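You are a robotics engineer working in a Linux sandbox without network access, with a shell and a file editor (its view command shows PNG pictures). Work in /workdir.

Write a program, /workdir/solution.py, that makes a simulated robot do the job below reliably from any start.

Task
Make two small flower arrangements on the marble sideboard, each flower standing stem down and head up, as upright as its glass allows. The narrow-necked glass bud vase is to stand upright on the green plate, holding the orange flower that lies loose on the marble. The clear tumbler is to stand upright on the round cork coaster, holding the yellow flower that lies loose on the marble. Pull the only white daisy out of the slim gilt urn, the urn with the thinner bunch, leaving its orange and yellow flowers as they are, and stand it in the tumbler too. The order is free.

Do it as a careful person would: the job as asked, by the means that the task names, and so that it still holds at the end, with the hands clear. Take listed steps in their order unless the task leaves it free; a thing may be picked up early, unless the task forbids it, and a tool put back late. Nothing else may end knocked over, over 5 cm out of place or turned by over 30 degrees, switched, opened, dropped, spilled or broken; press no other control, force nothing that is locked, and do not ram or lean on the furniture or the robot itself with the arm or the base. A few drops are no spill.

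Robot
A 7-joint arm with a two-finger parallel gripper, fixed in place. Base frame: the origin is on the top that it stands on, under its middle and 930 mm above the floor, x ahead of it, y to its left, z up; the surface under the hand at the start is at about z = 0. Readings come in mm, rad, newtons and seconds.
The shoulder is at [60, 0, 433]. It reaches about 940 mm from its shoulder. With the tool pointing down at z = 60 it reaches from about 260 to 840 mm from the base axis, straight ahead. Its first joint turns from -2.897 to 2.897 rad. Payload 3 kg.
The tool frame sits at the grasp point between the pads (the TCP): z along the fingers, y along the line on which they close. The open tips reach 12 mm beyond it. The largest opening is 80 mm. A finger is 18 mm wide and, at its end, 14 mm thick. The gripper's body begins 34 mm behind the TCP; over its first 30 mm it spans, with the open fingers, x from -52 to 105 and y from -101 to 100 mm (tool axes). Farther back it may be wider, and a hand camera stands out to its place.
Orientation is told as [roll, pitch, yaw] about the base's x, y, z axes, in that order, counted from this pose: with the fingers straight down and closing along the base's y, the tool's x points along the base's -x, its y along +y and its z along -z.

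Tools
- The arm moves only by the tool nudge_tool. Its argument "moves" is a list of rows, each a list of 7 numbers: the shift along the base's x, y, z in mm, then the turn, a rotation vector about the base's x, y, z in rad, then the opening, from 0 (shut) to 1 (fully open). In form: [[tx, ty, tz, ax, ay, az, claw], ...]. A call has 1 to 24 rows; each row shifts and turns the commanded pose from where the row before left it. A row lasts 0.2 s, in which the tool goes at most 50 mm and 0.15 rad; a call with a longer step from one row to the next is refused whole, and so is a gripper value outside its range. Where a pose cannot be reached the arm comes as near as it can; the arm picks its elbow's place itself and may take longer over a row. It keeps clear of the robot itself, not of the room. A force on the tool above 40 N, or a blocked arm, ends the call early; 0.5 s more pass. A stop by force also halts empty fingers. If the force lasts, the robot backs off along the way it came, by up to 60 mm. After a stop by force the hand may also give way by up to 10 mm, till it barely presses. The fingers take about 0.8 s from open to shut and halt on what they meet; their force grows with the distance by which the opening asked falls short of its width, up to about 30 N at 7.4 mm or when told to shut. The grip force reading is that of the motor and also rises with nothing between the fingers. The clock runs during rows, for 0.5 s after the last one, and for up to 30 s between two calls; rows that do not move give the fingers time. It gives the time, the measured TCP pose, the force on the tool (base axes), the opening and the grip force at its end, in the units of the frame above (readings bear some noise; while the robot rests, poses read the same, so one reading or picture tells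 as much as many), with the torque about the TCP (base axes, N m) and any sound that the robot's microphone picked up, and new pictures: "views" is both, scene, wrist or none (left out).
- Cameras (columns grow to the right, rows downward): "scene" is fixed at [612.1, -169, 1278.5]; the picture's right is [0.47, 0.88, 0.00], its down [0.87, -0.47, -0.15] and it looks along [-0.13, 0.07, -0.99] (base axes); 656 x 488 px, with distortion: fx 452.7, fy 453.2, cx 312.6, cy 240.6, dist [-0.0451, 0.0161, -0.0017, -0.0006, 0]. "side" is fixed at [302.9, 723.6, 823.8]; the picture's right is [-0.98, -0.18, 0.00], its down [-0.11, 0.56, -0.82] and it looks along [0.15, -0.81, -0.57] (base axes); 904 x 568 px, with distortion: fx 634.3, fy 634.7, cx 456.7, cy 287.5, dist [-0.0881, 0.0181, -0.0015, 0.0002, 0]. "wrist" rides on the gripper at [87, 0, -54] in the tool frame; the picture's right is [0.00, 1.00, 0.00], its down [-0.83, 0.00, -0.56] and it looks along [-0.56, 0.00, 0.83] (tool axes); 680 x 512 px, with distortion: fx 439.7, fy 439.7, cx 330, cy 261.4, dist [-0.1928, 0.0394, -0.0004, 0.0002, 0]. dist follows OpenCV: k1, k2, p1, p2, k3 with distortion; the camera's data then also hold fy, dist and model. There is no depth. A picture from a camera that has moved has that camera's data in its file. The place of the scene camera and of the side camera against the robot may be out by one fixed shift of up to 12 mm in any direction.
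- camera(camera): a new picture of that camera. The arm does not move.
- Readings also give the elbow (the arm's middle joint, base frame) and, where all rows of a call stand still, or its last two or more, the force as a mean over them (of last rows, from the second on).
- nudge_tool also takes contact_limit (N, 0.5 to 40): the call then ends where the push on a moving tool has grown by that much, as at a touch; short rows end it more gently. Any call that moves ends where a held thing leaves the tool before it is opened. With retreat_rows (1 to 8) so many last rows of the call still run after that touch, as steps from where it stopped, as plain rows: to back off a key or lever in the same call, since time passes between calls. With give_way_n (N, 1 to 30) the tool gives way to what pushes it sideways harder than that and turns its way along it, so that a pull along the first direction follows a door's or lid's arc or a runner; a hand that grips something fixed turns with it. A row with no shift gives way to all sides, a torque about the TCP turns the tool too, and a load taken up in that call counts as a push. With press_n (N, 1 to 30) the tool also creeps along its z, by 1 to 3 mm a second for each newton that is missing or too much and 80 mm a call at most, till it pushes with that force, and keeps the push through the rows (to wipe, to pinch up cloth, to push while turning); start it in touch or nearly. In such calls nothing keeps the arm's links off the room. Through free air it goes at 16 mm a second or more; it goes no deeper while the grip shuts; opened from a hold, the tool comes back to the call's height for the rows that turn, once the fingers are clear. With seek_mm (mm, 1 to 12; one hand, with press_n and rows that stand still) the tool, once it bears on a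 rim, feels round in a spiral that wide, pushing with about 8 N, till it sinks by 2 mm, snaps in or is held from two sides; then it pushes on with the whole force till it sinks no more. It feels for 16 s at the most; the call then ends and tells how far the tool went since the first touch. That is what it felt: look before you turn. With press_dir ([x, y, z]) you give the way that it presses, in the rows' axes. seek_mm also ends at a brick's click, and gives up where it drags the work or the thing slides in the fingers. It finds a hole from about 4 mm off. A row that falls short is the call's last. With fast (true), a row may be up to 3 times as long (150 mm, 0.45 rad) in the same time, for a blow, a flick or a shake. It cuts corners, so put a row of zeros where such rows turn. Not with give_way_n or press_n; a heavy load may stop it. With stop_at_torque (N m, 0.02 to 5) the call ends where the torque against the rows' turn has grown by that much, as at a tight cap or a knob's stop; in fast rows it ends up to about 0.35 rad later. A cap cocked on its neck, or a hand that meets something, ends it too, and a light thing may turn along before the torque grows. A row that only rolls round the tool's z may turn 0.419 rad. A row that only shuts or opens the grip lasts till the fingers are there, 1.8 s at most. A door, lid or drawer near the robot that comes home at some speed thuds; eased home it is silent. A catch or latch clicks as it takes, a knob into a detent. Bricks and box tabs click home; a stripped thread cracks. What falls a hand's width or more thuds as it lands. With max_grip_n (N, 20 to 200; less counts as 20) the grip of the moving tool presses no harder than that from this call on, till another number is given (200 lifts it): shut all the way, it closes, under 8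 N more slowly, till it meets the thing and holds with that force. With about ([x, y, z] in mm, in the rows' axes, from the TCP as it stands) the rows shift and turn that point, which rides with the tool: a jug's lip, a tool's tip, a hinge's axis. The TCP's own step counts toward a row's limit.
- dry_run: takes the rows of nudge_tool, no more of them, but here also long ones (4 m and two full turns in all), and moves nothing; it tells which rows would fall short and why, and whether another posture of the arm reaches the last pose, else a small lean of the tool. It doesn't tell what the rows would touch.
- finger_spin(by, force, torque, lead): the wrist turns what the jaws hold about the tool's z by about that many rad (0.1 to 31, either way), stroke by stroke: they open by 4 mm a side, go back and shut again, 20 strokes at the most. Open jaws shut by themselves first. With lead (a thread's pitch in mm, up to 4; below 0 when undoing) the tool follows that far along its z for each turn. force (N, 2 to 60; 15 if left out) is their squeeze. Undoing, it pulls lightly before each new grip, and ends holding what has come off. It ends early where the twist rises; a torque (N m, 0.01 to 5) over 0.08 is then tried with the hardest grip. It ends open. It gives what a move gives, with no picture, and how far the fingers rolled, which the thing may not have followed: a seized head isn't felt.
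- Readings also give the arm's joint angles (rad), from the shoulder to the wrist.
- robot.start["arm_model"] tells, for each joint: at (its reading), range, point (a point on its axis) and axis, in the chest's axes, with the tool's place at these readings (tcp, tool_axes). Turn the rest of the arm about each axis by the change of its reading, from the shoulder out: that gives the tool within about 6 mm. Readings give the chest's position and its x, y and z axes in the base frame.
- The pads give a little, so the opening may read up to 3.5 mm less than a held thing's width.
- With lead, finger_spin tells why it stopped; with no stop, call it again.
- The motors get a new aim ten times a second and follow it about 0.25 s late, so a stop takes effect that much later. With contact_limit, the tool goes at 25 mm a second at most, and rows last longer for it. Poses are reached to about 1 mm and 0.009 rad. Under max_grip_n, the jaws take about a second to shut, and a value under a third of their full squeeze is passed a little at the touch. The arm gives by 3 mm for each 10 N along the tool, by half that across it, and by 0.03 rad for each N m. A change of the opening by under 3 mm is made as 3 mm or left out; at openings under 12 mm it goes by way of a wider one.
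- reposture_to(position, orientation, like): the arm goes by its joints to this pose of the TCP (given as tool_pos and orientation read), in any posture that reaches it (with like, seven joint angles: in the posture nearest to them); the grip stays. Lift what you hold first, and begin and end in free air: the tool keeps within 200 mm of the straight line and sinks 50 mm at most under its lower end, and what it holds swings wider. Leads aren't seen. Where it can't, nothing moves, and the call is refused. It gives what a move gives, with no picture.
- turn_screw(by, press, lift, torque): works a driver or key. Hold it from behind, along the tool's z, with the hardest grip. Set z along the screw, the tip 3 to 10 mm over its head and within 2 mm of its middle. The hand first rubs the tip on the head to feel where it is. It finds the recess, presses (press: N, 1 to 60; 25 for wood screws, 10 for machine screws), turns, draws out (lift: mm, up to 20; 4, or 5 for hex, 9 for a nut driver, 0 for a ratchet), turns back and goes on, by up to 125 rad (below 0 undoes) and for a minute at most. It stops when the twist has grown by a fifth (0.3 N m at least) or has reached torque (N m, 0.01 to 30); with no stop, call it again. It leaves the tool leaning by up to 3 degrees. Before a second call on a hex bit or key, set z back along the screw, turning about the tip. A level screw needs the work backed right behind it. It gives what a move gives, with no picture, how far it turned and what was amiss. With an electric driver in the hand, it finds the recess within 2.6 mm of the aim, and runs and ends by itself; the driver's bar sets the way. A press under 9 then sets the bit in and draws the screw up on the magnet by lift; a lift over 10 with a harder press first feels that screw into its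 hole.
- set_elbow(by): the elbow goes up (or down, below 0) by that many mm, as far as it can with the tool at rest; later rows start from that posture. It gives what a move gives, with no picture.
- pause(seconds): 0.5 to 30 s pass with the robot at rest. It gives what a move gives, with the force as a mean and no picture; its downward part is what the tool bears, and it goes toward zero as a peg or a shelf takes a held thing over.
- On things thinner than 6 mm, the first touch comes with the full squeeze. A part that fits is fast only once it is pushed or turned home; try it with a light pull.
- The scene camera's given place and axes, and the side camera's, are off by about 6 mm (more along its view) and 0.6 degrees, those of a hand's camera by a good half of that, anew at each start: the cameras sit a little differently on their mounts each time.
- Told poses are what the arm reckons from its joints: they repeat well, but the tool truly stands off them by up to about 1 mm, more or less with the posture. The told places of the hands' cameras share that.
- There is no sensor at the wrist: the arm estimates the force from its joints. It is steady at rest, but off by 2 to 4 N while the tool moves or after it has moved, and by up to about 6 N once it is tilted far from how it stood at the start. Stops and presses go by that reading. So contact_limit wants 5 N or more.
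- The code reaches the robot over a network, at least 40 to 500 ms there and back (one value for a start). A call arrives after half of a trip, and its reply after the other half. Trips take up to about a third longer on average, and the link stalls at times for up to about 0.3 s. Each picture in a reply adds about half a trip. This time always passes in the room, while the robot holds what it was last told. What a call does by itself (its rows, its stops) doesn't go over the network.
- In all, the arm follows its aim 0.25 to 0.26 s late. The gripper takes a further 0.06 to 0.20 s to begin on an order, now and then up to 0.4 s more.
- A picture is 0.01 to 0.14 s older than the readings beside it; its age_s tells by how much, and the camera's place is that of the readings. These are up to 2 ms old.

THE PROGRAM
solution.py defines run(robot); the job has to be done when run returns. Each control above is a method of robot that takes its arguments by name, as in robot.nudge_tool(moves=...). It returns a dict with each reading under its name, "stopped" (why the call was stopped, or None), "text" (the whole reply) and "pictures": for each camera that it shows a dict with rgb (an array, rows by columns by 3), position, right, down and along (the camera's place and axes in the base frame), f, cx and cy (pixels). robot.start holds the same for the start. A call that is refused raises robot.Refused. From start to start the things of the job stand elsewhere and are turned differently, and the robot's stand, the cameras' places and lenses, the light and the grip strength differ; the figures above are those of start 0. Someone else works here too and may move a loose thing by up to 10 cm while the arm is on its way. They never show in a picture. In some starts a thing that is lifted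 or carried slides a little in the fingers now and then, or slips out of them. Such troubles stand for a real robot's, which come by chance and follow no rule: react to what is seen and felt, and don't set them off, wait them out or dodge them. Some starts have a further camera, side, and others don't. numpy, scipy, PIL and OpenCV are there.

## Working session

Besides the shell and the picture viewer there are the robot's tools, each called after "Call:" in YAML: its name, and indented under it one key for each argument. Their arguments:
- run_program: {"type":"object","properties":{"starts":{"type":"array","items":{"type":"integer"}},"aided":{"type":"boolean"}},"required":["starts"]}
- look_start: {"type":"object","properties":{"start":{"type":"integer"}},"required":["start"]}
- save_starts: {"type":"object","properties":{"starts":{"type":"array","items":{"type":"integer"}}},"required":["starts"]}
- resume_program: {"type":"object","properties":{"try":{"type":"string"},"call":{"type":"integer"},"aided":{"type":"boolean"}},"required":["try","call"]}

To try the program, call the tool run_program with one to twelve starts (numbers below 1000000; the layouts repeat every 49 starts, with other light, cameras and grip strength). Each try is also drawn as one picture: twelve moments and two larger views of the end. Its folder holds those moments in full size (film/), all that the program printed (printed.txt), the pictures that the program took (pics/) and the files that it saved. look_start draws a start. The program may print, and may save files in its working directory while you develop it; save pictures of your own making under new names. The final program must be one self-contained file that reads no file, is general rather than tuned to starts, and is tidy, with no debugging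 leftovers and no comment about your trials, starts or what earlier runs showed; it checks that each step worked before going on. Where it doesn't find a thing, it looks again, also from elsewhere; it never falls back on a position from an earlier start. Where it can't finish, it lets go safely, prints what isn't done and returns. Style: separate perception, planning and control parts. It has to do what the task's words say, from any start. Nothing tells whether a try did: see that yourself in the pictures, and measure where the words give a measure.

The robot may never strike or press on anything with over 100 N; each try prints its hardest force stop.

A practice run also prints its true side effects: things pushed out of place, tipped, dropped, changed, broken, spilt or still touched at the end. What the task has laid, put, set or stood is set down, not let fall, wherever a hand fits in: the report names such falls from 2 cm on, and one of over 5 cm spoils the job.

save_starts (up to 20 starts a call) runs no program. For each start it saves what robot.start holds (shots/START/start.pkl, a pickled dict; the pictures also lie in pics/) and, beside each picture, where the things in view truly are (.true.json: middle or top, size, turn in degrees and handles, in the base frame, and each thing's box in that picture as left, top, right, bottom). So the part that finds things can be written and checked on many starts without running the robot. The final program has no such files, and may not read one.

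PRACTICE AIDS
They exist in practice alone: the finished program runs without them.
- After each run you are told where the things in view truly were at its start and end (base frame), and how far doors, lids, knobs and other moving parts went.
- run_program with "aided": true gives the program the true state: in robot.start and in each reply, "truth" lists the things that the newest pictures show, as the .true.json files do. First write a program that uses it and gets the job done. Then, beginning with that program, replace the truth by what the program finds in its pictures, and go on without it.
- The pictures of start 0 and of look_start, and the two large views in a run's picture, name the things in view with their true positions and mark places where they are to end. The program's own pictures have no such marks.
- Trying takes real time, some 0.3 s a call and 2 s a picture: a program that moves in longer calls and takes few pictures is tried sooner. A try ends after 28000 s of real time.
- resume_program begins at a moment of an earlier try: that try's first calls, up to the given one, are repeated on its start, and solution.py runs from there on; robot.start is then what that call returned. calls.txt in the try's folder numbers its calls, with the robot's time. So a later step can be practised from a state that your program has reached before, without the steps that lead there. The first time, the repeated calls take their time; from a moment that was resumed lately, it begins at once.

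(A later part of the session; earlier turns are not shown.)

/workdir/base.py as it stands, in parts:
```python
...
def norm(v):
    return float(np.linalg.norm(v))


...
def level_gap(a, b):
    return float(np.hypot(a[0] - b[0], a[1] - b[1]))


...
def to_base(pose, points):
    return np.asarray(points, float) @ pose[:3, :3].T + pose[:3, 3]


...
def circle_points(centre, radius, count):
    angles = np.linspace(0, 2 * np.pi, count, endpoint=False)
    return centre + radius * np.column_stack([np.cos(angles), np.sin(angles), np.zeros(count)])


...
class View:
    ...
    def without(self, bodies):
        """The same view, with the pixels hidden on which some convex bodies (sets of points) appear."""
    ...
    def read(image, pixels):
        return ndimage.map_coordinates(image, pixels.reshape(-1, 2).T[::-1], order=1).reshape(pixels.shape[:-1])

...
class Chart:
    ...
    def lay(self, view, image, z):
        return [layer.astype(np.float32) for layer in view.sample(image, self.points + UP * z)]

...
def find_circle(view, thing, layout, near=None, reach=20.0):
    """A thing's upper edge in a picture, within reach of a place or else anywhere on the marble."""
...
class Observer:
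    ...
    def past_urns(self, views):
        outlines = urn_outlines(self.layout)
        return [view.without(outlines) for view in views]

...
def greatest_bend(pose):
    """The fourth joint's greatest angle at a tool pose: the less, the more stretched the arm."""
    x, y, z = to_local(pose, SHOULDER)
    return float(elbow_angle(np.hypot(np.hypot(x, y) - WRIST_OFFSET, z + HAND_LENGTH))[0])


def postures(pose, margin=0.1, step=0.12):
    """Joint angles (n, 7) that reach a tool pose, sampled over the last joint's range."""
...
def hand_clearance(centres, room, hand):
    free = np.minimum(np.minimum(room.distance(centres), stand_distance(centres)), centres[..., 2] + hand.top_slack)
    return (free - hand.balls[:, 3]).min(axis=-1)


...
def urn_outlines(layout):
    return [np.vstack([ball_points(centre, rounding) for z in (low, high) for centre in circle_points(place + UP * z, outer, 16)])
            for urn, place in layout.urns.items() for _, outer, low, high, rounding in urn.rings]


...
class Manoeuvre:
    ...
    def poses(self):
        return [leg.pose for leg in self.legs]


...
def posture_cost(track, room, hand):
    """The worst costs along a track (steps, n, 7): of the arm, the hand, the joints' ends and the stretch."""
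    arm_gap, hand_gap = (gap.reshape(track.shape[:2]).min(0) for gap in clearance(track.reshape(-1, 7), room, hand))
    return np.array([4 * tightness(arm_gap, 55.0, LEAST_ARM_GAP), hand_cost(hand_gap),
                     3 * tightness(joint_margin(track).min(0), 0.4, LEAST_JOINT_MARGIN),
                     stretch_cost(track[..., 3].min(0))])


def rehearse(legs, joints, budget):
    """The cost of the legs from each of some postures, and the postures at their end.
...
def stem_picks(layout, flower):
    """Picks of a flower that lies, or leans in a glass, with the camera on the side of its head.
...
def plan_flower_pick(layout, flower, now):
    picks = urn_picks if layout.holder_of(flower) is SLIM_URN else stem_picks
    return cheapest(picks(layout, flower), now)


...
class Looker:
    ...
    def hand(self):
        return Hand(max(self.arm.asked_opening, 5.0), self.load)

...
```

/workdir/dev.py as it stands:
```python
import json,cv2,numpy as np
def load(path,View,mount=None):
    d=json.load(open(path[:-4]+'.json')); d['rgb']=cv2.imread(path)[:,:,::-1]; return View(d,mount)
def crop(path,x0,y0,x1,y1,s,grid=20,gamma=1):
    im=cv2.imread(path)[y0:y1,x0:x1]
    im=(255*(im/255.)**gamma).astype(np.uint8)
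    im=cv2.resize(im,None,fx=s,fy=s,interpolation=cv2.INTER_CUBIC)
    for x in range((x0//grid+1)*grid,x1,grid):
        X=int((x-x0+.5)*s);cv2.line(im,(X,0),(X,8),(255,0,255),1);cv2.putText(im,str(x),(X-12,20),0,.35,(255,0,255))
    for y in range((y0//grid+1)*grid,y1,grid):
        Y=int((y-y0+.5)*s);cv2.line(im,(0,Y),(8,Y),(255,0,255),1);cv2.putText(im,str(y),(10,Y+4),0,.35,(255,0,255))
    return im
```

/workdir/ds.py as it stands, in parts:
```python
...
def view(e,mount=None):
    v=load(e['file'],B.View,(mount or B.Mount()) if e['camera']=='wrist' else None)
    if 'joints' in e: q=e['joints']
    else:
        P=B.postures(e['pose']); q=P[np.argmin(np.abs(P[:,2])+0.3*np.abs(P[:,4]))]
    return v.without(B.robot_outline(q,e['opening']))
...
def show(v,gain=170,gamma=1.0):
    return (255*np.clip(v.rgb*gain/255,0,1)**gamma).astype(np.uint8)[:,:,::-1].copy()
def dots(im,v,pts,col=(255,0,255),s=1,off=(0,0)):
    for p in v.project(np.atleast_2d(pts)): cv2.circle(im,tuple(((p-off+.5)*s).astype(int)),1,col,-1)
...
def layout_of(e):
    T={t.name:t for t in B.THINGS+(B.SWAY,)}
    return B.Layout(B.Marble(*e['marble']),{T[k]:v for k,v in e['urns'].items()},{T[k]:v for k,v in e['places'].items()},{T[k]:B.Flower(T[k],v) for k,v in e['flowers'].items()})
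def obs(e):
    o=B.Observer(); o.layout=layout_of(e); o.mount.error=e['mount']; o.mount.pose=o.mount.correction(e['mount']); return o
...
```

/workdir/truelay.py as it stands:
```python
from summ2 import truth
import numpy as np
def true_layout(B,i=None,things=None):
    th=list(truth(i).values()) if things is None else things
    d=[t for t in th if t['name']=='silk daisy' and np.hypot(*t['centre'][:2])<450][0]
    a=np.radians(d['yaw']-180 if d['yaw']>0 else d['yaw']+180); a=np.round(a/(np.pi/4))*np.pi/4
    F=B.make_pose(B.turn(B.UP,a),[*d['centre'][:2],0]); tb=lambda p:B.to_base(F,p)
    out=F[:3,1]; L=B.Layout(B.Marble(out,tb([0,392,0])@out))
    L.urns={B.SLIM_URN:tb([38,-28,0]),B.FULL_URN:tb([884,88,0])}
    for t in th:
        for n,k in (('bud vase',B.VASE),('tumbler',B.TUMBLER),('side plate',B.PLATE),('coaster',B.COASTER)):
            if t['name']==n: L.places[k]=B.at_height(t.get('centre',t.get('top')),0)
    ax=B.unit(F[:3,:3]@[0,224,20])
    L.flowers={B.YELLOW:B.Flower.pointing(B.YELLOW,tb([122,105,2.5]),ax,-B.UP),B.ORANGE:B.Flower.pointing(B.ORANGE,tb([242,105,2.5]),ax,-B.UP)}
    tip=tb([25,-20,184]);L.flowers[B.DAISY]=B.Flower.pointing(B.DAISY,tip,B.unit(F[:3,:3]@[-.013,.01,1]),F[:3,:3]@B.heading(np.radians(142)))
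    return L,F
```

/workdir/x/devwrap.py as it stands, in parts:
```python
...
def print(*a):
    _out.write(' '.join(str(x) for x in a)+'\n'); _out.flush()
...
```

```bash
cd /workdir && grep -h "^#" runs/*/dev.txt | cut -c1-200 | head -90; grep -l "^#" runs/*/dev.txt
```

```text
# 28 34.3 az -105 fingers 0 held 6(36,1) open 39(41,1) 3s 39(41,1) 11s 39(41,1) end 39(41,1)
# 30.5 35 az -105 fingers -0 held 4(38,1) open 3(37,2) 3s 3(37,2) 11s 3(37,2) end 3(37,2)
# 32 36.5 az -105 fingers -0 held 4(37,1) open 3(36,1) 3s 3(36,1) 11s 3(36,1) end 3(36,1)
# 26 35 az -105 fingers -0 held 7(39,1) open 6(38,2) 3s 6(38,2) 11s 6(38,2) end 6(38,2)
# 22 35 az -105 fingers 0 held 11(39,1) open 40(42,2) 3s 40(42,2) 11s 40(42,2) end 40(42,2)
# 28 34.3 az -120 fingers 0 held 6(37,0) open 39(41,1) 3s 39(41,1) 11s 39(41,1) end 39(41,1)
# 30.5 35 az -135 fingers 0 held 4(37,1) open 4(37,0) 3s 4(37,0) 11s 4(37,0) end 4(37,0)
# 32 36.5 az -150 fingers -0 held 4(36,1) open 4(36,1) 3s 4(36,1) 11s 4(36,1) end 4(36,1)
# 26 35 az -150 fingers 0 held 7(39,2) open 7(38,1) 3s 7(38,1) 11s 7(38,1) end 7(38,1)
# 22 35 az -150 fingers 0 held 10(40,1) open 39(41,2) 3s 39(41,2) 11s 39(41,2) end 39(41,2)
# 28 34.3 az -105 fingers -0 held 4(37,1) open 4(36,-1) 3s 4(36,-1) 11s 4(36,-1) end 4(36,-1)
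# 30.5 35 az -150 fingers -0 held 4(36,1) open 5(36,0) 3s 5(36,0) 11s 5(36,0) end 5(36,0)
# 32 36.5 az -150 fingers -0 held 4(37,-0) open 3(35,-1) 3s 3(35,-1) 11s 3(35,-1) end 3(35,-1)
# 26 35 az -150 fingers -0 held 7(37,0) open 40(42,-2) 3s 40(42,-2) 11s 40(42,-2) end 40(42,-2)
# 22 35 az -135 fingers -0 held 10(40,1) open 39(42,2) 3s 39(42,2) 11s 39(42,2) end 39(42,2)
# Traceback (most recent call last):
# T1 29.5 33.5 az -105 fing -0 tip [28.8  1.3] rim [33.   1.1] z -2.5 held 3(36,0) 4(37,1) 4(37,1) glass [-0.3  1. ]
# T1 28.5 32 az -105 fing 0 tip [28.7 -0.4] rim [32.3 -0.4] z -1.7 held 1(34,1) 3(36,0) 3(36,0) glass [ 4.4 -0.9]
# setback the yellow flower has slipped
# setback a move ended early (the held thing left the tool; the commanded pose is now the measured one)
# T1 27 31 az -105 fing -0 tip [25.2 -0.6] rim [30.  -0.4] z -2.7 held 7(27,-0) 39(41,-0) 39(41,-0) glass [0. 0.]
# T2 28.5 33 az 15 fing -90 tip [28.3 -0.2] rim [33.6 -0.1] z -0.7 held 4(36,-2) 21(35,10) 21(35,10) glass [ 1.  -0.3]
# no pick
# Traceback (most recent call last):
# T1 29.5 33.5 az 90 fing 180 tip [29.  -0.1] rim [33.3 -0.2] z -2.2 held 4(35,-1) 28(38,-7) 28(38,-7) glass [0. 0.]
# no pick
# Traceback (most recent call last):
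# T1 29.5 33.5 az 150 fing 180 tip [29.   1.2] rim [33.4  0.7] z -1.6 held 3(35,2) 5(38,1) 5(38,1) glass [0.9 0.5]
# T1 28.5 32 az 150 fing -180 tip [27.   0.3] rim [31.   0.1] z -2.2 held 2(26,1) 39(-40,8) 39(-40,8) glass [16.6 -0.8]
# T1 27 33 az -105 fing 0 tip [26.9 -0.7] rim [33.  -0.2] z -0.4 held 5(37,-0) 6(38,-0) 6(38,-0) glass [0. 0.]
# T1 29 31 az -105 fing 0 tip [28.4 -0.1] rim [30.5  0.2] z -0.0 held 1(32,0) 4(37,-2) 4(37,-2) glass [5.1 0.3]
# setback the yellow flower has slipped
# T1 27 31 az 150 fing -180 tip [28.9 -1. ] rim [32.3 -0.8] z -1.4 held 4(21,0) 39(-38,14) 39(-38,14) glass [15.8 -1.3]
# setback a move ended early (the held thing left the tool; the commanded pose is now the measured one)
# T2 27 32 az 0 fing -91 tip [26.2  1.4] rim [31.5  1.3] z 0.4 held 4(34,-2) 6(37,1) 6(37,1) glass [0. 0.]
# T2 28 30 az 0 fing -90 tip [28.7  1.4] rim [30.3  1.1] z -1.7 held 3(31,7) 42(16,-42) 42(16,-42) glass [0. 0.]
# T2 26 30 az -135 fing 90 tip [25.2  0.1] rim [29.5 -0. ] z -6.4 held 4(33,0) 42(33,32) 42(33,32) glass [0. 0.]
# T2 24 31 az -135 fing 90 tip [22.8 -0.1] rim [30.4  0.2] z -3.3 held 8(35,-1) 46(33,36) 46(33,36) glass [0. 0.]
# setback the yellow flower met no floor
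# T1 26 30 az -45 fing -0 tip [28.7  2.7] rim [33.6  3.1] z -4.5 held 13(29,2) 39(42,2) 39(42,2) glass [0. 0.]
# T1 29.5 33.5 az 75 fing 180 tip [29.1  1.1] rim [33.4  0.8] z -1.8 held 3(35,2) 4(36,1) 4(36,1) glass [ 0.3 -1. ]
# T1 28.5 32 az 75 fing 180 tip [29.   1.5] rim [32.2  1.3] z -2.2 held 1(33,1) 4(36,0) 4(36,0) glass [2.9 0.8]
# T1 27 33 az 75 fing 180 tip [23.   1.8] rim [29.3  1.1] z -4.1 held 4(32,1) 25(31,-11) 25(31,-11) glass [ 7.3 -0.1]
# setback the tumbler is not where it was
# Traceback (most recent call last):
# fing 0.2944771075989538
# glass [-0.1 -1.  46. ] [0, None]
# glass [ 2.9 -1.  46. ] [0, None]
# glass [ 2.9 -1.  46. ] [0, None]
# glass [ 0.  0. 46.] [0, None]
# glass [ 3.  0. 46.] [0, None]
# glass [ 3.  0. 46.] [0, None]
# tip 0.03 (np.float64(26.20916709880578), np.float64(28.499031989689854)) stopped in row 5: the torque grew by the amount asked; the commanded pose is now the measured one
# glass [ 0.  0. 46.] [0, None]
# glass [ 0.  0. 46.] [0, None]
# rim 0.03 (np.float64(22.204517708523895), np.float64(31.772656904841654)) stopped in row 8: the torque grew by the amount asked; the commanded pose is now the measured one
# glass [ 0.  0. 46.] [0, None]
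# glass [ 0.  0. 46.] [0, None]
# tip 0.06 (np.float64(29.22869888611592), np.float64(30.324879218467345)) stopped in row 10: the torque grew by the amount asked; the commanded pose is now the measured one
# glass [ 0.  0. 46.] [0, None]
# glass [ 0.  0. 46.] [0, None]
# rim 0.06 (np.float64(18.396018964972654), np.float64(29.67485346952327)) stopped in row 3: the torque grew by the amount asked; the commanded pose is now the measured one
# glass [ 0.  0. 46.] [0, None]
# glass [ 0.  0. 46.] [0, None]
# tip 0.12 (np.float64(32.86414123296811), np.float64(32.14420649126282)) stopped in row 22: the torque grew by the amount asked; the commanded pose is now the measured one
# glass [ 0.  0. 46.] [0, None]
# glass [ 0.  0. 46.] [0, None]
# rim 0.12 (np.float64(20.338192827955993), np.float64(30.50444871722874)) stopped in row 5: the torque grew by the amount asked; the commanded pose is now the measured one
# glass [ 0.  0. 46.] [0, None]
# glass [ 0.  0. 46.] [0, None]
# fing 0.28664400561283365
# glass [-0.4  0.4 46. ] [0, None]
# glass [ 1.8 -0.1 46. ] [0, None]
# glass [ 1.8 -0.1 46. ] [0, None]
# glass [ 0.  0. 46.] [0, None]
# glass [ 2.9  0.8 46. ] [0, None]
# glass [ 2.9  0.8 46. ] [0, None]
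# tip 0.03 (np.float64(23.300762247350292), np.float64(26.43372888009153)) stopped in row 2: the torque grew by the amount asked; the commanded pose is now the measured one
# glass [ 0.  0. 46.] [0, None]
# glass [ 0.  0. 46.] [0, None]
# rim 0.03 (np.float64(18.194446683105166), np.float64(29.38759168587578)) stopped in row 4: the torque grew by the amount asked; the commanded pose is now the measured one
# glass [ 0.  0. 46.] [0, None]
# glass [ 0.  0. 46.] [0, None]
# tip 0.06 (np.float64(24.896499805928688), np.float64(27.729931754602408)) stopped in row 2: the torque grew by the amount asked; the commanded pose is now the measured one
# glass [ 0.  0. 46.] [0, None]
# glass [ 0.  0. 46.] [0, None]
# rim 0.06 (np.float64(23.687584842081645), np.float64(32.27738784016706)) stopped in row 11: the torque grew by the amount asked; the commanded pose is now the measured one
# glass [ 0.  0. 46.] [0, None]
# glass [ 0.  0. 46.] [0, None]
# tip 0.12 (np.float64(32.43062793396133), np.float64(31.741805288822313)) None
runs/023_start1/dev.txt
runs/023_start2/dev.txt
runs/023_start3/dev.txt
runs/023_start4/dev.txt
runs/025_start1/dev.txt
runs/025_start2/dev.txt
runs/025_start3/dev.txt
runs/025_start5/dev.txt
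runs/025_start6/dev.txt
runs/025_start7/dev.txt
runs/026_start1/dev.txt
runs/026_start3/dev.txt
runs/026_start7/dev.txt
```

```bash
cd /workdir && cat ds.py; cat > t26.py <<'EOF'
from ds import *
L=lg.read('runs/036_start25')
for i,e in enumerate(L[44:56]): print(e['label'],round(e['t']),list(e['flowers']))
e=L[50]; lay=layout_of(e); f=lay.flowers[B.YELLOW]
print(lay.places[B.TUMBLER],B.level_gap(lay.places[B.TUMBLER],np.array([60,0,0])),f.head,lay.flowers[B.DAISY].head)
opts=B.stem_picks(lay,f)
rows=[]
for o in opts:
    gaps=[B.hand_clearance(B.to_base(l.pose,l.hand.balls[:,:3]),l.room,l.hand) for l in o.legs]
    bend=min(B.greatest_bend(p) for p in o.poses)
    rows.append((min(gaps),gaps,bend,o.cost,o.poses[1][:3,2]))
for r in sorted(rows,key=lambda r:-r[0])[:25]: print(np.round(r[1],1),round(r[2],2),round(r[3],2),np.round(r[4],2))
EOF
python3 t26.py
```

```text
import base as B, numpy as np, cv2, glob, pickle, time, lg
from dev import load
from truelay import true_layout
np.set_printoptions(precision=1,suppress=True,linewidth=220)
def shot_view(i,cam='scene'):
    s=pickle.load(open(f'shots/{i}/start.pkl','rb')); v=B.View(s['pictures'][cam]); return v.without(B.robot_outline(np.array(s['joint angles']),80))
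def view(e,mount=None):
    v=load(e['file'],B.View,(mount or B.Mount()) if e['camera']=='wrist' else None)
    if 'joints' in e: q=e['joints']
    else:
        P=B.postures(e['pose']); q=P[np.argmin(np.abs(P[:,2])+0.3*np.abs(P[:,4]))]
    return v.without(B.robot_outline(q,e['opening']))
RUNS=['runs/017_start%d'%i for i in range(1,7)]+['runs/016_start1','runs/016_start2']
def num(r): return int(r.split('start')[1])
SURV=[r for r in sorted(glob.glob('runs/018_start*'),key=num)]+RUNS[:6]
def survey_views(r,mount=None):
    log=lg.read(r); seen={}
    for e in log:
        if e['label'][:5] in('looko','scene') and e['label'] not in seen: seen[e['label']]=e
    return [view(e,mount) for e in seen.values()]
def true_mount(r):
    m=B.Mount(); m.error=pickle.load(open('mounts.pkl','rb'))[r]; m.pose=m.correction(m.error); return m
def show(v,gain=170,gamma=1.0):
    return (255*np.clip(v.rgb*gain/255,0,1)**gamma).astype(np.uint8)[:,:,::-1].copy()
def dots(im,v,pts,col=(255,0,255),s=1,off=(0,0)):
    for p in v.project(np.atleast_2d(pts)): cv2.circle(im,tuple(((p-off+.5)*s).astype(int)),1,col,-1)
def zoom(v,centre,half,size=460,gamma=1.0):
    c=v.project(centre); h=int(half/v.mm_per_pixel(centre)); im=show(v,gamma=gamma); off=c.astype(int)-h
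    im=cv2.copyMakeBorder(im,900,900,900,900,0)[off[1]+900:off[1]+900+2*h,off[0]+900:off[0]+900+2*h]; s=size/(2*h)
    return cv2.resize(im,(size,size),interpolation=cv2.INTER_CUBIC),dict(s=s,off=off)
def layout_of(e):
    T={t.name:t for t in B.THINGS+(B.SWAY,)}
    return B.Layout(B.Marble(*e['marble']),{T[k]:v for k,v in e['urns'].items()},{T[k]:v for k,v in e['places'].items()},{T[k]:B.Flower(T[k],v) for k,v in e['flowers'].items()})
def obs(e):
    o=B.Observer(); o.layout=layout_of(e); o.mount.error=e['mount']; o.mount.pose=o.mount.correction(e['mount']); return o
def leg_gaps(m): return [round(float(B.hand_clearance(B.to_base(l.pose,l.hand.balls[:,:3]),l.room,l.hand))) for l in m.legs]
44 follow_flower<seat_flower 280 ['orange flower', 'white daisy']
45 look<locate 299 ['orange flower', 'white daisy', 'yellow flower']
46 look<locate 307 ['orange flower', 'white daisy', 'yellow flower']
47 look<study 315 ['orange flower', 'white daisy', 'yellow flower']
48 look<study 322 ['orange flower', 'white daisy', 'yellow flower']
49 look<study 326 ['orange flower', 'white daisy', 'yellow flower']
50 look<study 337 ['orange flower', 'white daisy', 'yellow flower']
51 look<study 342 ['orange flower', 'white daisy', 'yellow flower']
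52 look<study 349 ['orange flower', 'white daisy', 'yellow flower']
53 look<study 353 ['orange flower', 'white daisy', 'yellow flower']
54 look<study 364 ['orange flower', 'white daisy', 'yellow flower']
55 look<study 370 ['orange flower', 'white daisy', 'yellow flower']
[ 587.2 -168.2    6. ] 553.4242489151145 [ 512.3 -252.3  193.5] [ 516.  -307.6  197.9]
[81.3 19.7 25.6 38.7] 2.53 1.1 [ 0.4 -0.8 -0.3]
[85.2 19.7 25.6 38.7] 2.55 1.46 [ 0.5 -0.7 -0.5]
[79.1 19.7 25.6 38.7] 2.56 2.56 [ 0.6 -0.6 -0.6]
[81.9 19.3 21.2 36.8] 2.55 1.71 [ 0.6 -0.8 -0.2]
[83.6 19.3 21.2 36.8] 2.56 2.08 [ 0.7 -0.7 -0.3]
[75.1 19.3 21.2 36.8] 2.53 3.18 [ 0.7 -0.5 -0.4]
[73.5 18.7 19.9 36.4] 2.53 2.71 [ 0.6 -0.8 -0.2]
[83.2 18.7 19.9 36.4] 2.54 3.08 [ 0.7 -0.7 -0.3]
[80.  18.7 19.9 36.4] 2.52 4.18 [ 0.7 -0.5 -0.4]
[63.6 17.6 25.6 38.7] 2.48 1.46 [ 0.4 -0.9 -0.2]
[67.  17.5 21.2 36.8] 2.51 2.08 [ 0.6 -0.8 -0. ]
[72.9 17.2 25.3 38.3] 2.51 2.1 [ 0.4 -0.8 -0.3]
[82.6 17.2 25.3 38.3] 2.54 2.46 [ 0.5 -0.7 -0.5]
[82.6 17.2 25.3 38.3] 2.54 3.56 [ 0.6 -0.6 -0.6]
[80.3 14.7 24.7 41. ] 2.47 0.62 [ 0.2 -0.9 -0.5]
[82.3 14.7 24.7 41. ] 2.52 0.98 [ 0.3 -0.8 -0.6]
[62.  14.7 24.7 41. ] 2.41 0.98 [ 0.1 -0.9 -0.3]
[79.3 14.7 24.7 41. ] 2.54 2.08 [ 0.3 -0.6 -0.7]
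[77.4 14.  15.4 35.3] 2.55 2.47 [ 0.8 -0.6 -0. ]
[73.8 14.  15.4 35.3] 2.56 2.83 [ 0.8 -0.5 -0.1]
[56.3 14.  15.4 34.4] 2.5 2.83 [ 0.7 -0.7  0.1]
[55.  14.  15.4 35.3] 2.54 3.93 [ 0.9 -0.4 -0.3]
[69.6 13.7 14.2 34.9] 2.53 3.47 [ 0.8 -0.6 -0. ]
[79.5 13.7 14.2 34.7] 2.54 3.83 [ 0.8 -0.5 -0.1]
[64.4 13.7 14.2 33.5] 2.52 4.93 [ 0.9 -0.4 -0.3]
```

View /workdir/runs/036_start25/film/11_539s.png

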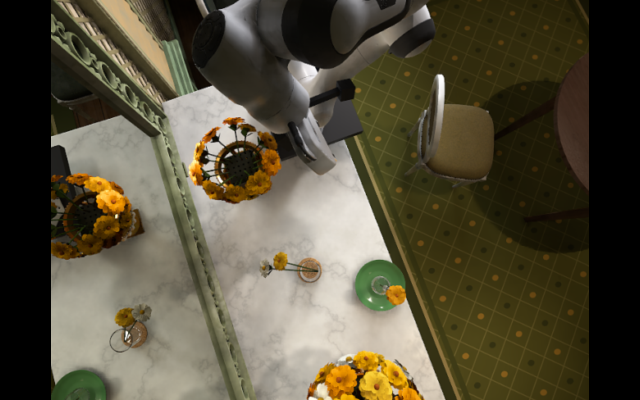

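```bash
cd /workdir && cat >> t26.py <<'EOF'
print(lay.marble,lay.urns,lay.places)
order=sorted(range(len(opts)),key=lambda k:-rows[k][0])
for k in order[:60:3]:
    o=opts[k]; P=B.postures(o.legs[0].pose)
    s=f'{np.round(rows[k][0])} z {np.round(rows[k][4]*10)} x {np.round(o.poses[1][:3,0]*10)} n {len(P)}'
    if len(P):
        w=B.posture_cost(P[None],o.legs[0].room,o.legs[0].hand)
        s+=' fin '+str(np.isfinite(w).sum(1))+' '+str(np.isfinite(w.sum(0)).sum())
        eff,last=B.rehearse(o.legs,P,np.full(len(P),1e9)); s+=' '+str(eff.min())
    print(s)
print(B.plan_flower_pick(lay,f,e['joints']))
EOF
python3 t26.py | tail -23; grep -n "Setback" runs/036_start25/dev.txt; sed -n '/^pick_flower yellow flower t 3[0-9][0-9]/,+14p' runs/036_start25/dev.txt | head -50
```

```text
[64.4 13.7 14.2 33.5] 2.52 4.93 [ 0.9 -0.4 -0.3]
Marble(outward=array([-0.,  1.,  0.]), front=np.float64(161.0)) {Urn(name='slim urn', looks=((100, 128, 360, 1.0), (72, 92, 235, 0.8), (142, 165, 350, -0.8), (0, 55, 250, -1.0)), rings=((0, 72, 0, 100, 5), (0, 70, 120, 240, 30), (0, 108, 290, 300, 36), (116, 116, 330, 366, 31))): array([ 164.5, -262.7,    0. ]), Urn(name='full urn', looks=((120, 155, 340, 1.0), (0, 45, 5, 0.7), (190, 220, 340, -0.9), (75, 105, 0, -0.4)), rings=((0, 72, 0, 100, 5), (0, 80, 130, 240, 35), (0, 0, 330, 330, 182))): array([1004.3, -145.2,    0. ])} {Round(name='green plate', radius=99.2, height=19.5, floor=6.0, rings=((0, 96, 0, 4, 3), (75, 97, 0, 17, 3))): array([737.4,  71.5,   0. ]), Round(name='cork coaster', radius=50.3, height=3.0, floor=6.0, rings=((0, 48, 0, 4, 2),)): array([ 589.6, -170.6,    0. ]), Round(name='bud vase', radius=11.0, height=149.7, floor=12.0, rings=((0, 15, 0, 68, 20), (0, 0, 60, 138, 14))): array([738.1,  72. ,   6. ]), Round(name='tumbler',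 radius=38.8, height=91.2, floor=12.0, rings=((0, 38, 0, 90, 3),)): array([ 587.2, -168.2,    6. ])}
20.0 z [ 4. -8. -3.] x [-4. -5.  8.] n 73 fin [67 73 73 73] 67 inf
19.0 z [ 6. -8. -2.] x [-4. -5.  8.] n 24 fin [18 24 24 24] 18 inf
19.0 z [ 6. -8. -2.] x [-4. -5.  8.] n 24 fin [18 24 24 24] 18 inf
18.0 z [ 4. -9. -2.] x [-5. -3.  8.] n 27 fin [23 27 27 27] 23 inf
17.0 z [ 5. -7. -4.] x [-3. -6.  7.] n 40 fin [32 40 40 40] 32 inf
15.0 z [ 3. -8. -6.] x [-3. -6.  7.] n 87 fin [79 87 87 87] 79 inf
14.0 z [ 8. -6. -0.] x [-4. -5.  8.] n 23 fin [10 23 23 23] 10 inf
14.0 z [ 9. -4. -3.] x [-1. -7.  7.] n 16 fin [ 0 16 16 16] 0 inf
14.0 z [ 9. -4. -3.] x [-1. -7.  7.] n 14 fin [ 6 14 14 14] 6 inf
12.0 z [ 3. -6. -7.] x [-3. -8.  6.] n 91 fin [83 91 91 91] 83 inf
10.0 z [ 6. -8. -0.] x [-5. -4.  8.] n 10 fin [ 8 10 10 10] 8 inf
9.0 z [ 0. -7. -7.] x [-4. -6.  7.] n 35 fin [31 35 35 35] 31 inf
8.0 z [ 9. -4.  2.] x [-4. -5.  8.] n 21 fin [ 4 21 21 21] 4 inf
8.0 z [10. -2. -1.] x [-1. -6.  8.] n 26 fin [ 0 26 26 26] 0 inf
8.0 z [ 8. -5.  3.] x [-5. -4.  7.] n 15 fin [ 0 15 15 15] 0 inf
7.0 z [ 0. -7. -7.] x [-4. -6.  7.] n 35 fin [31 35 35 35] 31 inf
4.0 z [-3. -7. -6.] x [-4. -5.  8.] n 22 fin [20 22 22 22] 20 inf
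4.0 z [-1. -5. -8.] x [-5. -7.  5.] n 26 fin [24 26 26 26] 24 inf
1.0 z [-3. -8. -5.] x [-3. -4.  9.] n 23 fin [19 23 23 23] 19 inf
-2.0 z [-4. -5. -8.] x [-5. -6.  7.] n 23 fin [21 23 23 23] 21 inf
None
133:Setback: no way was found to take the yellow flower.
138:Setback: no way was found to take the yellow flower.
143:Setback: no way was found to take the yellow flower.
148:Setback: no way was found to take the yellow flower.
153:Setback: no way was found to take the yellow flower.
158:Setback: no way was found to take the yellow flower.
163:Setback: no way was found to take the yellow flower.
168:Setback: no way was found to take the yellow flower.
pick_flower yellow flower t 307 cpu 25 mount [ 2.9 -1.   1.7 -0.1  0.1 -0.1]
   [47 look<study] t 315 open 32.2
   [48 look<study] t 322 open 32.2
      match yellow flower tumbler 2 0.63 0.58 tilt 39.3 tip [12.  26.6  3.8] true tilt 41 off [ 0.4 -0.7  0.4]
Setback: no way was found to take the yellow flower.
pick_flower yellow flower t 322 cpu 27 mount [ 2.9 -1.   1.7 -0.1  0.1 -0.1]
   [49 look<study] t 326 open 32.2
   [50 look<study] t 337 open 32.2
      match yellow flower tumbler 2 0.66 0.55 tilt 39.7 tip [12.4 28.3  3.4] true tilt 41 off [ 1.   0.2 -0.5]
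Setback: no way was found to take the yellow flower.
pick_flower yellow flower t 337 cpu 28 mount [ 2.9 -1.   1.7 -0.1  0.1 -0.1]
   [51 look<study] t 342 open 32.2
   [52 look<study] t 349 open 32.2
      match yellow flower tumbler 2 0.63 0.59 tilt 39.1 tip [11.5 26.2  3.4] true tilt 41 off [ 0.2 -0.9  0.2]
Setback: no way was found to take the yellow flower.
pick_flower yellow flower t 349 cpu 29 mount [ 2.9 -1.   1.7 -0.1  0.1 -0.1]
   [53 look<study] t 353 open 32.2
   [54 look<study] t 364 open 32.2
      match yellow flower tumbler 2 0.66 0.56 tilt 39.2 tip [11.  27.4  2. ] true tilt 41 off [ 0.3 -0.3 -1.3]
Setback: no way was found to take the yellow flower.
pick_flower yellow flower t 364 cpu 31 mount [ 2.9 -1.   1.7 -0.1  0.1 -0.1]
   [55 look<study] t 370 open 32.2
   [56 look<study] t 378 open 32.2
      match yellow flower tumbler 2 0.63 0.58 tilt 39.3 tip [11.8 26.8  4. ] true tilt 41 off [ 0.4 -0.6  0.6]
Setback: no way was found to take the yellow flower.
pick_flower yellow flower t 378 cpu 32 mount [ 2.9 -1.   1.7 -0.1  0.1 -0.1]
   [57 look<study] t 382 open 32.2
   [58 look<study] t 392 open 32.2
      match yellow flower tumbler 2 0.66 0.56 tilt 39.3 tip [11.8 28.   2.8] true tilt 41 off [ 0.9  0.2 -0.6]
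Setback: no way was found to take the yellow flower.
pick_flower yellow flower t 392 cpu 34 mount [ 2.9 -1.   1.7 -0.1  0.1 -0.1]
   [59 look<study] t 397 open 32.2
   [60 look<study] t 405 open 32.2
      match yellow flower tumbler 2 0.63 0.59 tilt 39.4 tip [11.5 26.4  4.2] true tilt 41 off [ 0.1 -1.1  0.8]
Setback: no way was found to take the yellow flower.
pick_flower yellow flower t 405 cpu 35 mount [ 2.9 -1.   1.7 -0.1  0.1 -0.1]
   [61 look<study] t 409 open 32.2
   [62 look<study] t 419 open 32.2
      match yellow flower tumbler 2 0.66 0.58 tilt 39.2 tip [11.7 27.4  2.6] true tilt 41 off [ 0.7 -0.  -0.6]
Setback: no way was found to take the yellow flower.
inspect bud vase t 419 cpu 36 mount [ 2.9 -1.   1.7 -0.1  0.1 -0.1]
   [63 look<locate] t 428 open 32.2
      spot bud vase True [738.   72.2   6. ] err [0.  0.2]
   [64 look<locate] t 435 open 32.2
      spot bud vase True [738.1  72.1   6. ] err [0.1 0.1]
```

```bash
cd /workdir && cat src/20_camera.py src/22_rounds.py; grep -n -B3 -A1 "Setback" runs/036_start24/dev.txt | head -60
```

```text
# =============================================================================
# Perception: pictures
# =============================================================================

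def ramp(value, low, high):
    """0 at low, 1 at high, straight between."""
    return np.clip((value - low) / (high - low), 0, 1)


def within(value, low, high, edge):
    return ramp(value, low - edge, low) * ramp(value, high + edge, high)


def blurred(image, sigma):
    return cv2.GaussianBlur(image, (0, 0), sigma)


def white_balanced(rgb):
    """A picture scaled so that the marble, or whatever else is pale, is neutral and of brightness 1."""
    pixels = rgb[::4, ::4].reshape(-1, 3) + np.float32(1)
    high, low = pixels.max(axis=1), pixels.min(axis=1)
    pale = pixels[(low > 0.66 * high) & (high > 90) & (high < 250)]
    if len(pale) < 50:
        return (rgb + np.float32(1)) / np.float32(170)
    white = np.median(pale / pale.mean(axis=1, keepdims=True), axis=0) * np.median(pale)
    return np.minimum((rgb + 1.0) / white, 256 / white.max()).astype(np.float32)


@dataclass
class Sightings:
    """The wrist camera's sights of a circle's centre while it stood still: told poses, and rays in the camera's frame."""
    height: float
    poses: list = field(default_factory=list)
    rays: list = field(default_factory=list)

    def hits(self, correction):
        """Where the rays meet the circle's level, and one over the noise of each."""
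        poses = np.array(self.poses) @ correction
        rays = np.einsum('nij,nj->ni', poses[:, :3, :3], self.rays)
        lengths = (self.height - poses[:, 2, 3]) / rays[:, 2]
        return poses[:, :2, 3] + rays[:, :2] * lengths[:, None], -rays[:, 2] / (0.4 + lengths / 700)


class Mount:
    """How the wrist camera truly sits against its told place, learned from circles seen from several sides."""

    SPREAD = np.array([3.0] * 3 + [0.005] * 3)

    def __init__(self):
        self.error, self.pose, self.series = np.zeros(6), np.eye(4), []

    @staticmethod
    def correction(error):
        return make_pose(Rotation.from_rotvec(error[3:]).as_matrix(), error[:3])

    def misses(self, error):
        """By how many times their noise the rays of each series miss their common centre."""
        misses = [error / self.SPREAD]
        for sightings in self.series:
            hits, weights = sightings.hits(self.correction(error))
            misses.append(((hits - np.average(hits, 0, weights ** 2)) * weights[:, None]).ravel())
        return np.concatenate(misses)

    def leeway(self, *sightings):
        """How far apart some series of sights of an unmoved thing may place it."""
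        settled = sum(len(known.rays) - 1 for known in self.series) > 7
        return (3.5 if settled else 6.5) * sum(1 / sights.hits(self.pose)[1].max() for sights in sightings)

    def adjust(self):
        self.error = optimize.least_squares(self.misses, self.error, x_scale=self.SPREAD, loss='soft_l1').x
        self.pose = self.correction(self.error)


class View:
    """A picture with its camera, and maps of how well each pixel matches a material."""

    def __init__(self, picture, mount=None):
        self.rgb = white_balanced(np.asarray(picture['rgb'])[:, :, :3])
        axes = Rotation.from_matrix(np.column_stack([picture['right'], picture['down'], picture['along']]))
        self.told, self.mount = make_pose(axes.as_matrix(), picture['position']), mount
        self.trust = 0.25 if mount is None else 1.0     # a fixed camera's place is known only roughly
        self.focal = np.array([picture['f'], picture.get('fy', picture['f'])], float)
        self.middle = np.array([picture['cx'], picture['cy']], float)
        self.dist = np.array(picture.get('dist', np.zeros(5)), float)
        self.size = np.array(self.rgb.shape[1::-1])
        self.widest = np.abs(self.undistort(np.array([[0, 0], [0, 1], [1, 0], [1, 1]]) * self.size)).max(axis=0) * 1.05
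        self.open = np.pad(np.ones(self.size[::-1] - 4, np.float32), 2)

    @property
    def pose(self):
        return self.told if self.mount is None else self.told @ self.mount.pose

    @property
    def eye(self):
        return self.pose[:3, 3]

    def distort(self, flat):
        k1, k2, p1, p2, k3 = self.dist
        x, y = flat[..., 0], flat[..., 1]
        r2 = x * x + y * y
        gain = 1 + r2 * (k1 + r2 * (k2 + r2 * k3))
        return np.stack([x * gain + 2 * p1 * x * y + p2 * (r2 + 2 * x * x),
                         y * gain + 2 * p2 * x * y + p1 * (r2 + 2 * y * y)], axis=-1)

    def undistort(self, pixels):
        target = (np.asarray(pixels, float) - self.middle) / self.focal
        flat = target.copy()
        for _ in range(20):
            flat = np.clip(flat + target - self.distort(flat), -1.6, 1.6)
        return flat

    def project(self, points):
        """Pixels (column, row) of points; those out of sight fall just outside the picture."""
        local = to_local(self.pose, points)
        flat = np.clip(local[..., :2] / np.maximum(local[..., 2:], 1e-3), -self.widest, self.widest)
        return self.distort(flat) * self.focal + self.middle

    def rays(self, pixels):
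        flat = self.undistort(pixels)
        return unit(np.concatenate([flat, np.ones_like(flat[..., :1])], axis=-1)) @ self.pose[:3, :3].T

    def on_level(self, point, z):
        """Where the sight of a point meets the level plane at height z."""
        return self.eye + (point - self.eye) * (z - self.eye[2]) / (point[2] - self.eye[2])

    def mm_per_pixel(self, points):
        return np.linalg.norm(points - self.eye, axis=-1) / self.focal[0]

    def without(self, bodies):
        """The same view, with the pixels hidden on which some convex bodies (sets of points) appear."""
        view = copy.copy(self)
        view.open = self.open.copy()
        for points in bodies:
            ahead = points[to_local(self.pose, points)[:, 2] > 15]
            if len(ahead) > len(points) / 2:
                cv2.fillConvexPoly(view.open, cv2.convexHull(self.project(ahead).astype(np.int32)), 0.0)
        return view

    @staticmethod
    def read(image, pixels):
        return ndimage.map_coordinates(image, pixels.reshape(-1, 2).T[::-1], order=1).reshape(pixels.shape[:-1])

    def sample(self, image, points):
        """A map's values at points, and how far each point is in open sight."""
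        pixels = self.project(points)
        return self.read(image, pixels), self.read(self.open, pixels)

    def shows(self, points):
        return self.read(self.open, self.project(points)) > 0.99

    @cached_property
    def hsv(self):
        return cv2.split(cv2.cvtColor(blurred(self.rgb, 0.7), cv2.COLOR_RGB2HSV))

    @cached_property
    def light(self):
        return self.rgb.mean(axis=2)

    @cached_property
    def marble(self):
        _, saturation, value = self.hsv
        return ramp(saturation, 0.16, 0.09) * ramp(value, 0.3, 0.5)

    @cached_property
    def glaze(self):
        hue, saturation, value = self.hsv
        return within(hue, 100, 140, 20) * ramp(saturation, 0.05, 0.36) * ramp(value, 0.12, 0.25)

    @cached_property
    def cork(self):
        hue, saturation, value = self.hsv
        return within(hue, 22, 42, 10) * ramp(saturation, 0.05, 0.36) * ramp(saturation, 0.72, 0.6) * ramp(value, 0.25, 0.45)

    @cached_property
    def petal(self):
        hue, saturation, value = self.hsv
        return within(hue, 15, 47, 4) * ramp(saturation, 0.62, 0.78) * ramp(value, 0.1, 0.25)

    @cached_property
    def discs(self):
        """The middles of daisies, yellow spots amid white: column, row and radius in pixels."""
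        hue, saturation, value = self.hsv
        yellow = (hue > 30) & (hue < 60) & (saturation > 0.66) & (value > 0.15)
        _, _, stats, middles = cv2.connectedComponentsWithStats(yellow.astype(np.uint8))
        white, found = ramp(saturation, 0.3, 0.2) * ramp(value, 0.15, 0.3), []
        for (_, _, width, height, area), middle in zip(stats[1:], middles[1:]):
            radius = max(width, height) / 2
            if area > 12 and area > 1.2 * radius ** 2:
                around = np.sort(self.read(white, middle + circle_points(np.zeros(3), 1.45 * radius + 1.5, 16)[:, :2]))
                if around[2:].mean() > 0.85:
                    found.append((*middle, radius))
        return np.array(found).reshape(-1, 3)

    def dark_lines(self, width):
        """How much darker than their surroundings the lines up to so many pixels wide are, as a share."""
        size = 2 * int(width / 2 + 2) + 1
        light = blurred(self.light, 0.6)
        return 1 - light / cv2.morphologyEx(light, cv2.MORPH_CLOSE, cv2.getStructuringElement(cv2.MORPH_ELLIPSE, (size, size)))

    def stems(self, scale):
        """Stems seen at so many mm per pixel: from near they are green, from afar just thin and dark."""
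        hue, saturation, value = self.hsv
        green = within(hue, 62, 104, 8) * ramp(saturation, 0.25, 0.45) * ramp(value, 0.6, 0.42)
        warm = ramp(hue, 58, 48) * ramp(saturation, 0.25, 0.4)
        thin = ramp(self.dark_lines(3 * STEM_RADIUS / scale), 0.15, 0.6) * (1 - warm)
        return np.maximum(green, thin).astype(np.float32)


# =============================================================================
# Perception: the marble, the urns and the round things
# =============================================================================

class Chart:
    """A level grid of points, on which pictures are laid out as seen from straight above."""

    def __init__(self, corner, along, lengths, pitch):
        first, second = (np.arange(0, length + pitch, pitch) for length in lengths)
        self.points = at_height(corner, 0) + first[:, None, None] * along + second[None, :, None] * np.cross(UP, along)
        self.pitch = pitch

    @classmethod
    def around(cls, middle, reach, pitch):
        return cls(np.asarray(middle) - reach, heading(0), (2 * reach, 2 * reach), pitch)

    @classmethod
    def over(cls, marble, pitch, margin=0.0):
        """The marble ahead of the robot, as far as the arm reaches."""
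        side = marble.outward @ np.cross(UP, marble.along)
        corner = marble.outward * (marble.back - margin if side > 0 else marble.front + margin) + marble.along * (60 - margin)
        return cls(corner, marble.along, (WORK_LENGTH + 2 * margin, MARBLE_DEPTH + 2 * margin), pitch)

    def lay(self, view, image, z):
        return [layer.astype(np.float32) for layer in view.sample(image, self.points + UP * z)]

    def ring(self, inner, outer):
        reach = int(outer / self.pitch) + 1
        radii = np.hypot(*np.mgrid[-reach:reach + 1, -reach:reach + 1])
        kernel = ramp(radii, inner / self.pitch - 0.5, inner / self.pitch + 0.5) * ramp(outer / self.pitch - radii, -0.5, 0.5)
        return (kernel / kernel.sum()).astype(np.float32)

    @staticmethod
    def gather(layer, kernel):
        """The mean of a layer's open part under a kernel, and the share that is open."""
        values, seen = layer
        total, share = (cv2.filter2D(part, -1, kernel, borderType=cv2.BORDER_CONSTANT) for part in (values * seen, seen))
        return total / np.maximum(share, 0.05), share

    def peak(self, score):
        index = np.unravel_index(np.argmax(score), score.shape)
        return self.points[index], float(score[index])


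def find_marble(views):
    """The marble, from its front edge: the straight border, near the robot, between a pale strip and the floor."""
    chart, votes = Chart((-100, -900, 0), heading(0), (1100, 1800), 7.0), 0
    for view in views:
        floor = 1 - np.maximum.reduce([view.marble, view.glaze, view.petal])
        values, seen = chart.lay(view, view.marble - floor, 0)
        votes = votes + values * seen
    votes, points = np.clip(votes, -1, 1).ravel(), chart.points.reshape(-1, 3)
    step, origin = 2.0, 800
    edges = origin + np.arange(int(MARBLE_DEPTH / 2 / step))
    best, marble = 1500.0, None
    for angle in np.radians(np.arange(0.1, 360, 0.4)):
        below = np.cumsum(np.bincount(np.round(points @ heading(angle) / step).astype(int) + origin, votes, 2 * origin))
        contrast = sum(weight * (2 * below[edges] - below[edges - band] - below[edges + band])
                       for band, weight in ((200, 0.25), (12, 4.0)))
        if contrast.max() > best:
            best, marble = contrast.max(), Marble(heading(angle), (np.argmax(contrast) + 0.5) * step)
    return marble


def find_urn(views, marble, urn, others=()):
    """The place, apart from other urns, at which an urn's rings best match the petals and gilt in some pictures."""
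    chart, score = Chart.over(marble, 4.0, 200.0), 0
    for inner, outer, z, weight in urn.looks:
        means, shares = zip(*(chart.gather(chart.lay(view, view.petal, z), chart.ring(inner, outer)) for view in views))
        trust = np.array(shares) * np.array([view.trust for view in views])[:, None, None]
        score = score + weight * (trust * (np.array(means) - 0.3)).sum(axis=0) / (trust.sum(axis=0) + 0.1)
    allowed = marble.holds(chart.points, 100)
    for other in others:
        allowed &= np.linalg.norm(chart.points - other, axis=-1) > 330
    place, strength = chart.peak(score * allowed)
    return place if strength > 0.45 else None


@dataclass
class Circle:
    centre: np.ndarray
    radius: float
    share: float    # of its outline that was seen


def circle_matches(view, thing, chart, z):
    """How much each point of a chart looks like the centre of a thing's upper edge at height z."""
    radius = thing.radius
    if thing in SUPPORT:
        blur = float(np.median(view.mm_per_pixel(chart.points[::8, ::8] + UP * z)))
        half = max(1.6, 0.8 * blur, 0.6 * chart.pitch)
        layer = chart.lay(view, ramp(view.dark_lines(RIM_WIDTH / blur), 0.04, 0.4), z)
        on, share = chart.gather(layer, chart.ring(radius - half, radius + half))
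        beside = [chart.gather(layer, chart.ring(radius + low * half, radius + high * half))[0] for low, high in ((-4, -2), (2, 4))]
        return (on - 0.5 * sum(beside)) * ramp(share, 0.2, 0.6)
    layer = chart.lay(view, view.glaze if thing is PLATE else view.cork, z)
    inside, share = chart.gather(layer, chart.ring(0.75 * radius, radius))
    return (inside - chart.gather(layer, chart.ring(radius, 1.25 * radius))[0]) * ramp(share, 0.2, 0.6)


def sharpest(responses, offsets):
    """For each row of responses, the offset of the greatest one, between samples, and its size."""
    index = np.clip(responses.argmax(axis=1), 1, responses.shape[1] - 2)
    before, top, after = (responses[np.arange(len(index)), index + k] for k in (-1, 0, 1))
    nudge = np.clip(0.5 * (before - after) / np.minimum(before - 2 * top + after, -1e-9), -1, 1)
    return offsets[index] + nudge * (offsets[1] - offsets[0]), top


def trace_circle(view, thing, centre):
    """Fits a circle to a thing's edge, found along spokes from about its centre."""
    spokes, radius = circle_points(np.zeros(3), 1.0, 72), thing.radius
    blur = float(view.mm_per_pixel(centre))
    side = max(RIM_WIDTH * 0.6, 2.2 * blur)
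    for reach in (2.0 + 2.0 * blur + 0.02 * radius, 1.0 + 1.2 * blur):
        offsets = np.linspace(-reach, reach, 25)
        image = view.light if thing in SUPPORT else view.glaze if thing is PLATE else view.cork
        image = blurred(image, max(0.6, 0.7 / blur))
        (inner, seen_in), (middle, _), (outer, seen_out) = (
            view.sample(image, centre + spokes[:, None] * (radius + offsets + shift)[:, None]) for shift in (-side, 0, side))
        if thing in SUPPORT:
            found, _ = sharpest((inner + outer) / 2 - middle, offsets)
            beside = np.minimum(inner, outer)
            clear = ((middle < 0.88 * beside) & (beside > 0.3)).any(axis=1)
        else:
            found, contrast = sharpest(ndimage.gaussian_filter1d(-np.gradient(middle, axis=1), 1.5), offsets)
            clear = (inner - outer).max(axis=1) > 0.45
        clear &= (seen_in * seen_out).min(axis=1) > 0.99
        terms, good = np.column_stack([spokes[:, :2], np.ones(len(spokes))]), clear
        for limit in (2.5, 1.5, 1.0):
            if good.sum() < 18:
                return None
            change = np.linalg.lstsq(terms[good], found[good], rcond=None)[0]
            good = clear & (np.abs(terms @ change - found) < limit * (0.3 + 0.5 * blur + 0.008 * radius))
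        centre, radius = centre + [*change[:2], 0], radius + change[2]
    return Circle(centre, radius, good.mean())


def find_circle(view, thing, layout, near=None, reach=20.0):
    """A thing's upper edge in a picture, within reach of a place or else anywhere on the marble."""
    pitch = min(thing.radius / 8, 4.0) if thing not in SUPPORT else 1.0 if near is not None else 1.6
    chart = Chart.over(layout.marble, pitch) if near is None else Chart.around(near, reach + 1.4 * thing.radius, pitch)
    allowed = layout.marble.holds(chart.points, 25)
    if near is not None:
        allowed &= np.linalg.norm(chart.points[..., :2] - near[:2], axis=-1) < reach
    z = thing.height + (near[2] if near is not None else 0.0)
    score = circle_matches(view, thing, chart, z) * allowed
    for _ in range(3):
        place, strength = chart.peak(score)
        if strength < 0.15:
            break
        ground = min(layout.surface(place), PLATE.floor) if thing in SUPPORT else 0.0
        circle = trace_circle(view, thing, view.on_level(at_height(place, z), ground + thing.height))
        if circle and abs(circle.radius - thing.radius) < 0.07 * thing.radius + 0.5 and circle.share > 0.45:
            return circle
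        score[np.linalg.norm(chart.points - place, axis=-1) < thing.radius] = 0
    return None


23-      begin take the bud vase cost 2.6 posture off 0.04
24-   [7 pick_glass] t 40 open 64.0
25-      spot bud vase False [ 168.1 -429.3    0. ] err [-0.9 -0.3]
26:Setback: the bud vase has moved.
27-pick_glass bud vase t 41 cpu 5 mount [ 0.4  0.7  0.1 -0.1  0.  -0. ]
--
34-      begin take the bud vase cost 2.6 posture off 0.04
35-   [11 pick_glass] t 63 open 64.0
36-      spot bud vase False [ 168.2 -429.3    0. ] err [-0.8 -0.3]
37:Setback: the bud vase has moved.
38-pick_glass bud vase t 65 cpu 6 mount [ 0.4  0.7  0.1 -0.1  0.  -0. ]
--
45-      begin take the bud vase cost 2.7 posture off 0.04
46-   [15 pick_glass] t 85 open 64.0
47-      spot bud vase False [ 168.  -429.4    0. ] err [-1.  -0.4]
48:Setback: the bud vase has moved.
49-pick_glass bud vase t 86 cpu 7 mount [ 0.4  0.7 -0.  -0.1  0.1 -0. ]
--
56-      begin take the bud vase cost 2.7 posture off 0.04
57-   [19 pick_glass] t 108 open 64.0
58-      spot bud vase False [ 168.1 -429.3    0. ] err [-0.9 -0.3]
59:Setback: the bud vase has moved.
60-pick_glass bud vase t 110 cpu 8 mount [ 0.3  0.7  0.  -0.1  0.1 -0. ]
--
67-      begin take the bud vase cost 2.7 posture off 0.04
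68-   [23 pick_glass] t 131 open 64.0
69-      spot bud vase False [ 168.1 -429.4    0. ] err [-0.9 -0.4]
70:Setback: the bud vase has moved.
71-pick_glass tumbler t 132 cpu 9 mount [ 0.3  0.7 -0.  -0.1  0.1 -0. ]
```

```bash
cd /workdir && cat > t27.py <<'EOF'
from ds import *
L=lg.read('runs/036_start24')
e=L[7]; o=obs(e); v=view(e,o.mount); lay=o.layout
p=lay.places[B.VASE]
def past(v,place):
    return v.without([b for b in B.urn_outlines(lay) if B.norm(b.mean(0)-v.eye)<B.norm(place-v.eye)])
print([round(B.norm(b.mean(0)-v.eye)) for b in B.urn_outlines(lay)],B.norm(p+B.UP*150-v.eye))
for vv in (o.past_urns([v])[0],past(v,p+B.UP*150),v):
    print(B.find_circle(vv,B.VASE,lay,p,30))
im=show(v); m=o.past_urns([v])[0].open<.5; im[m]=(im[m]*0.7).astype(np.uint8); dots(im,v,B.circle_points(p+B.UP*149.7,11,20)); cv2.imwrite('o.png',im)
EOF
python3 t27.py
```

```text
[314, 250, 243, 257, 641, 612, 613] 136.93621779799997
None
Circle(centre=array([ 167.1, -429.3,  149.7]), radius=np.float64(11.494791672760602), share=np.float64(0.7222222222222222))
Circle(centre=array([ 167.1, -429.3,  149.7]), radius=np.float64(11.494791672760602), share=np.float64(0.7222222222222222))
```

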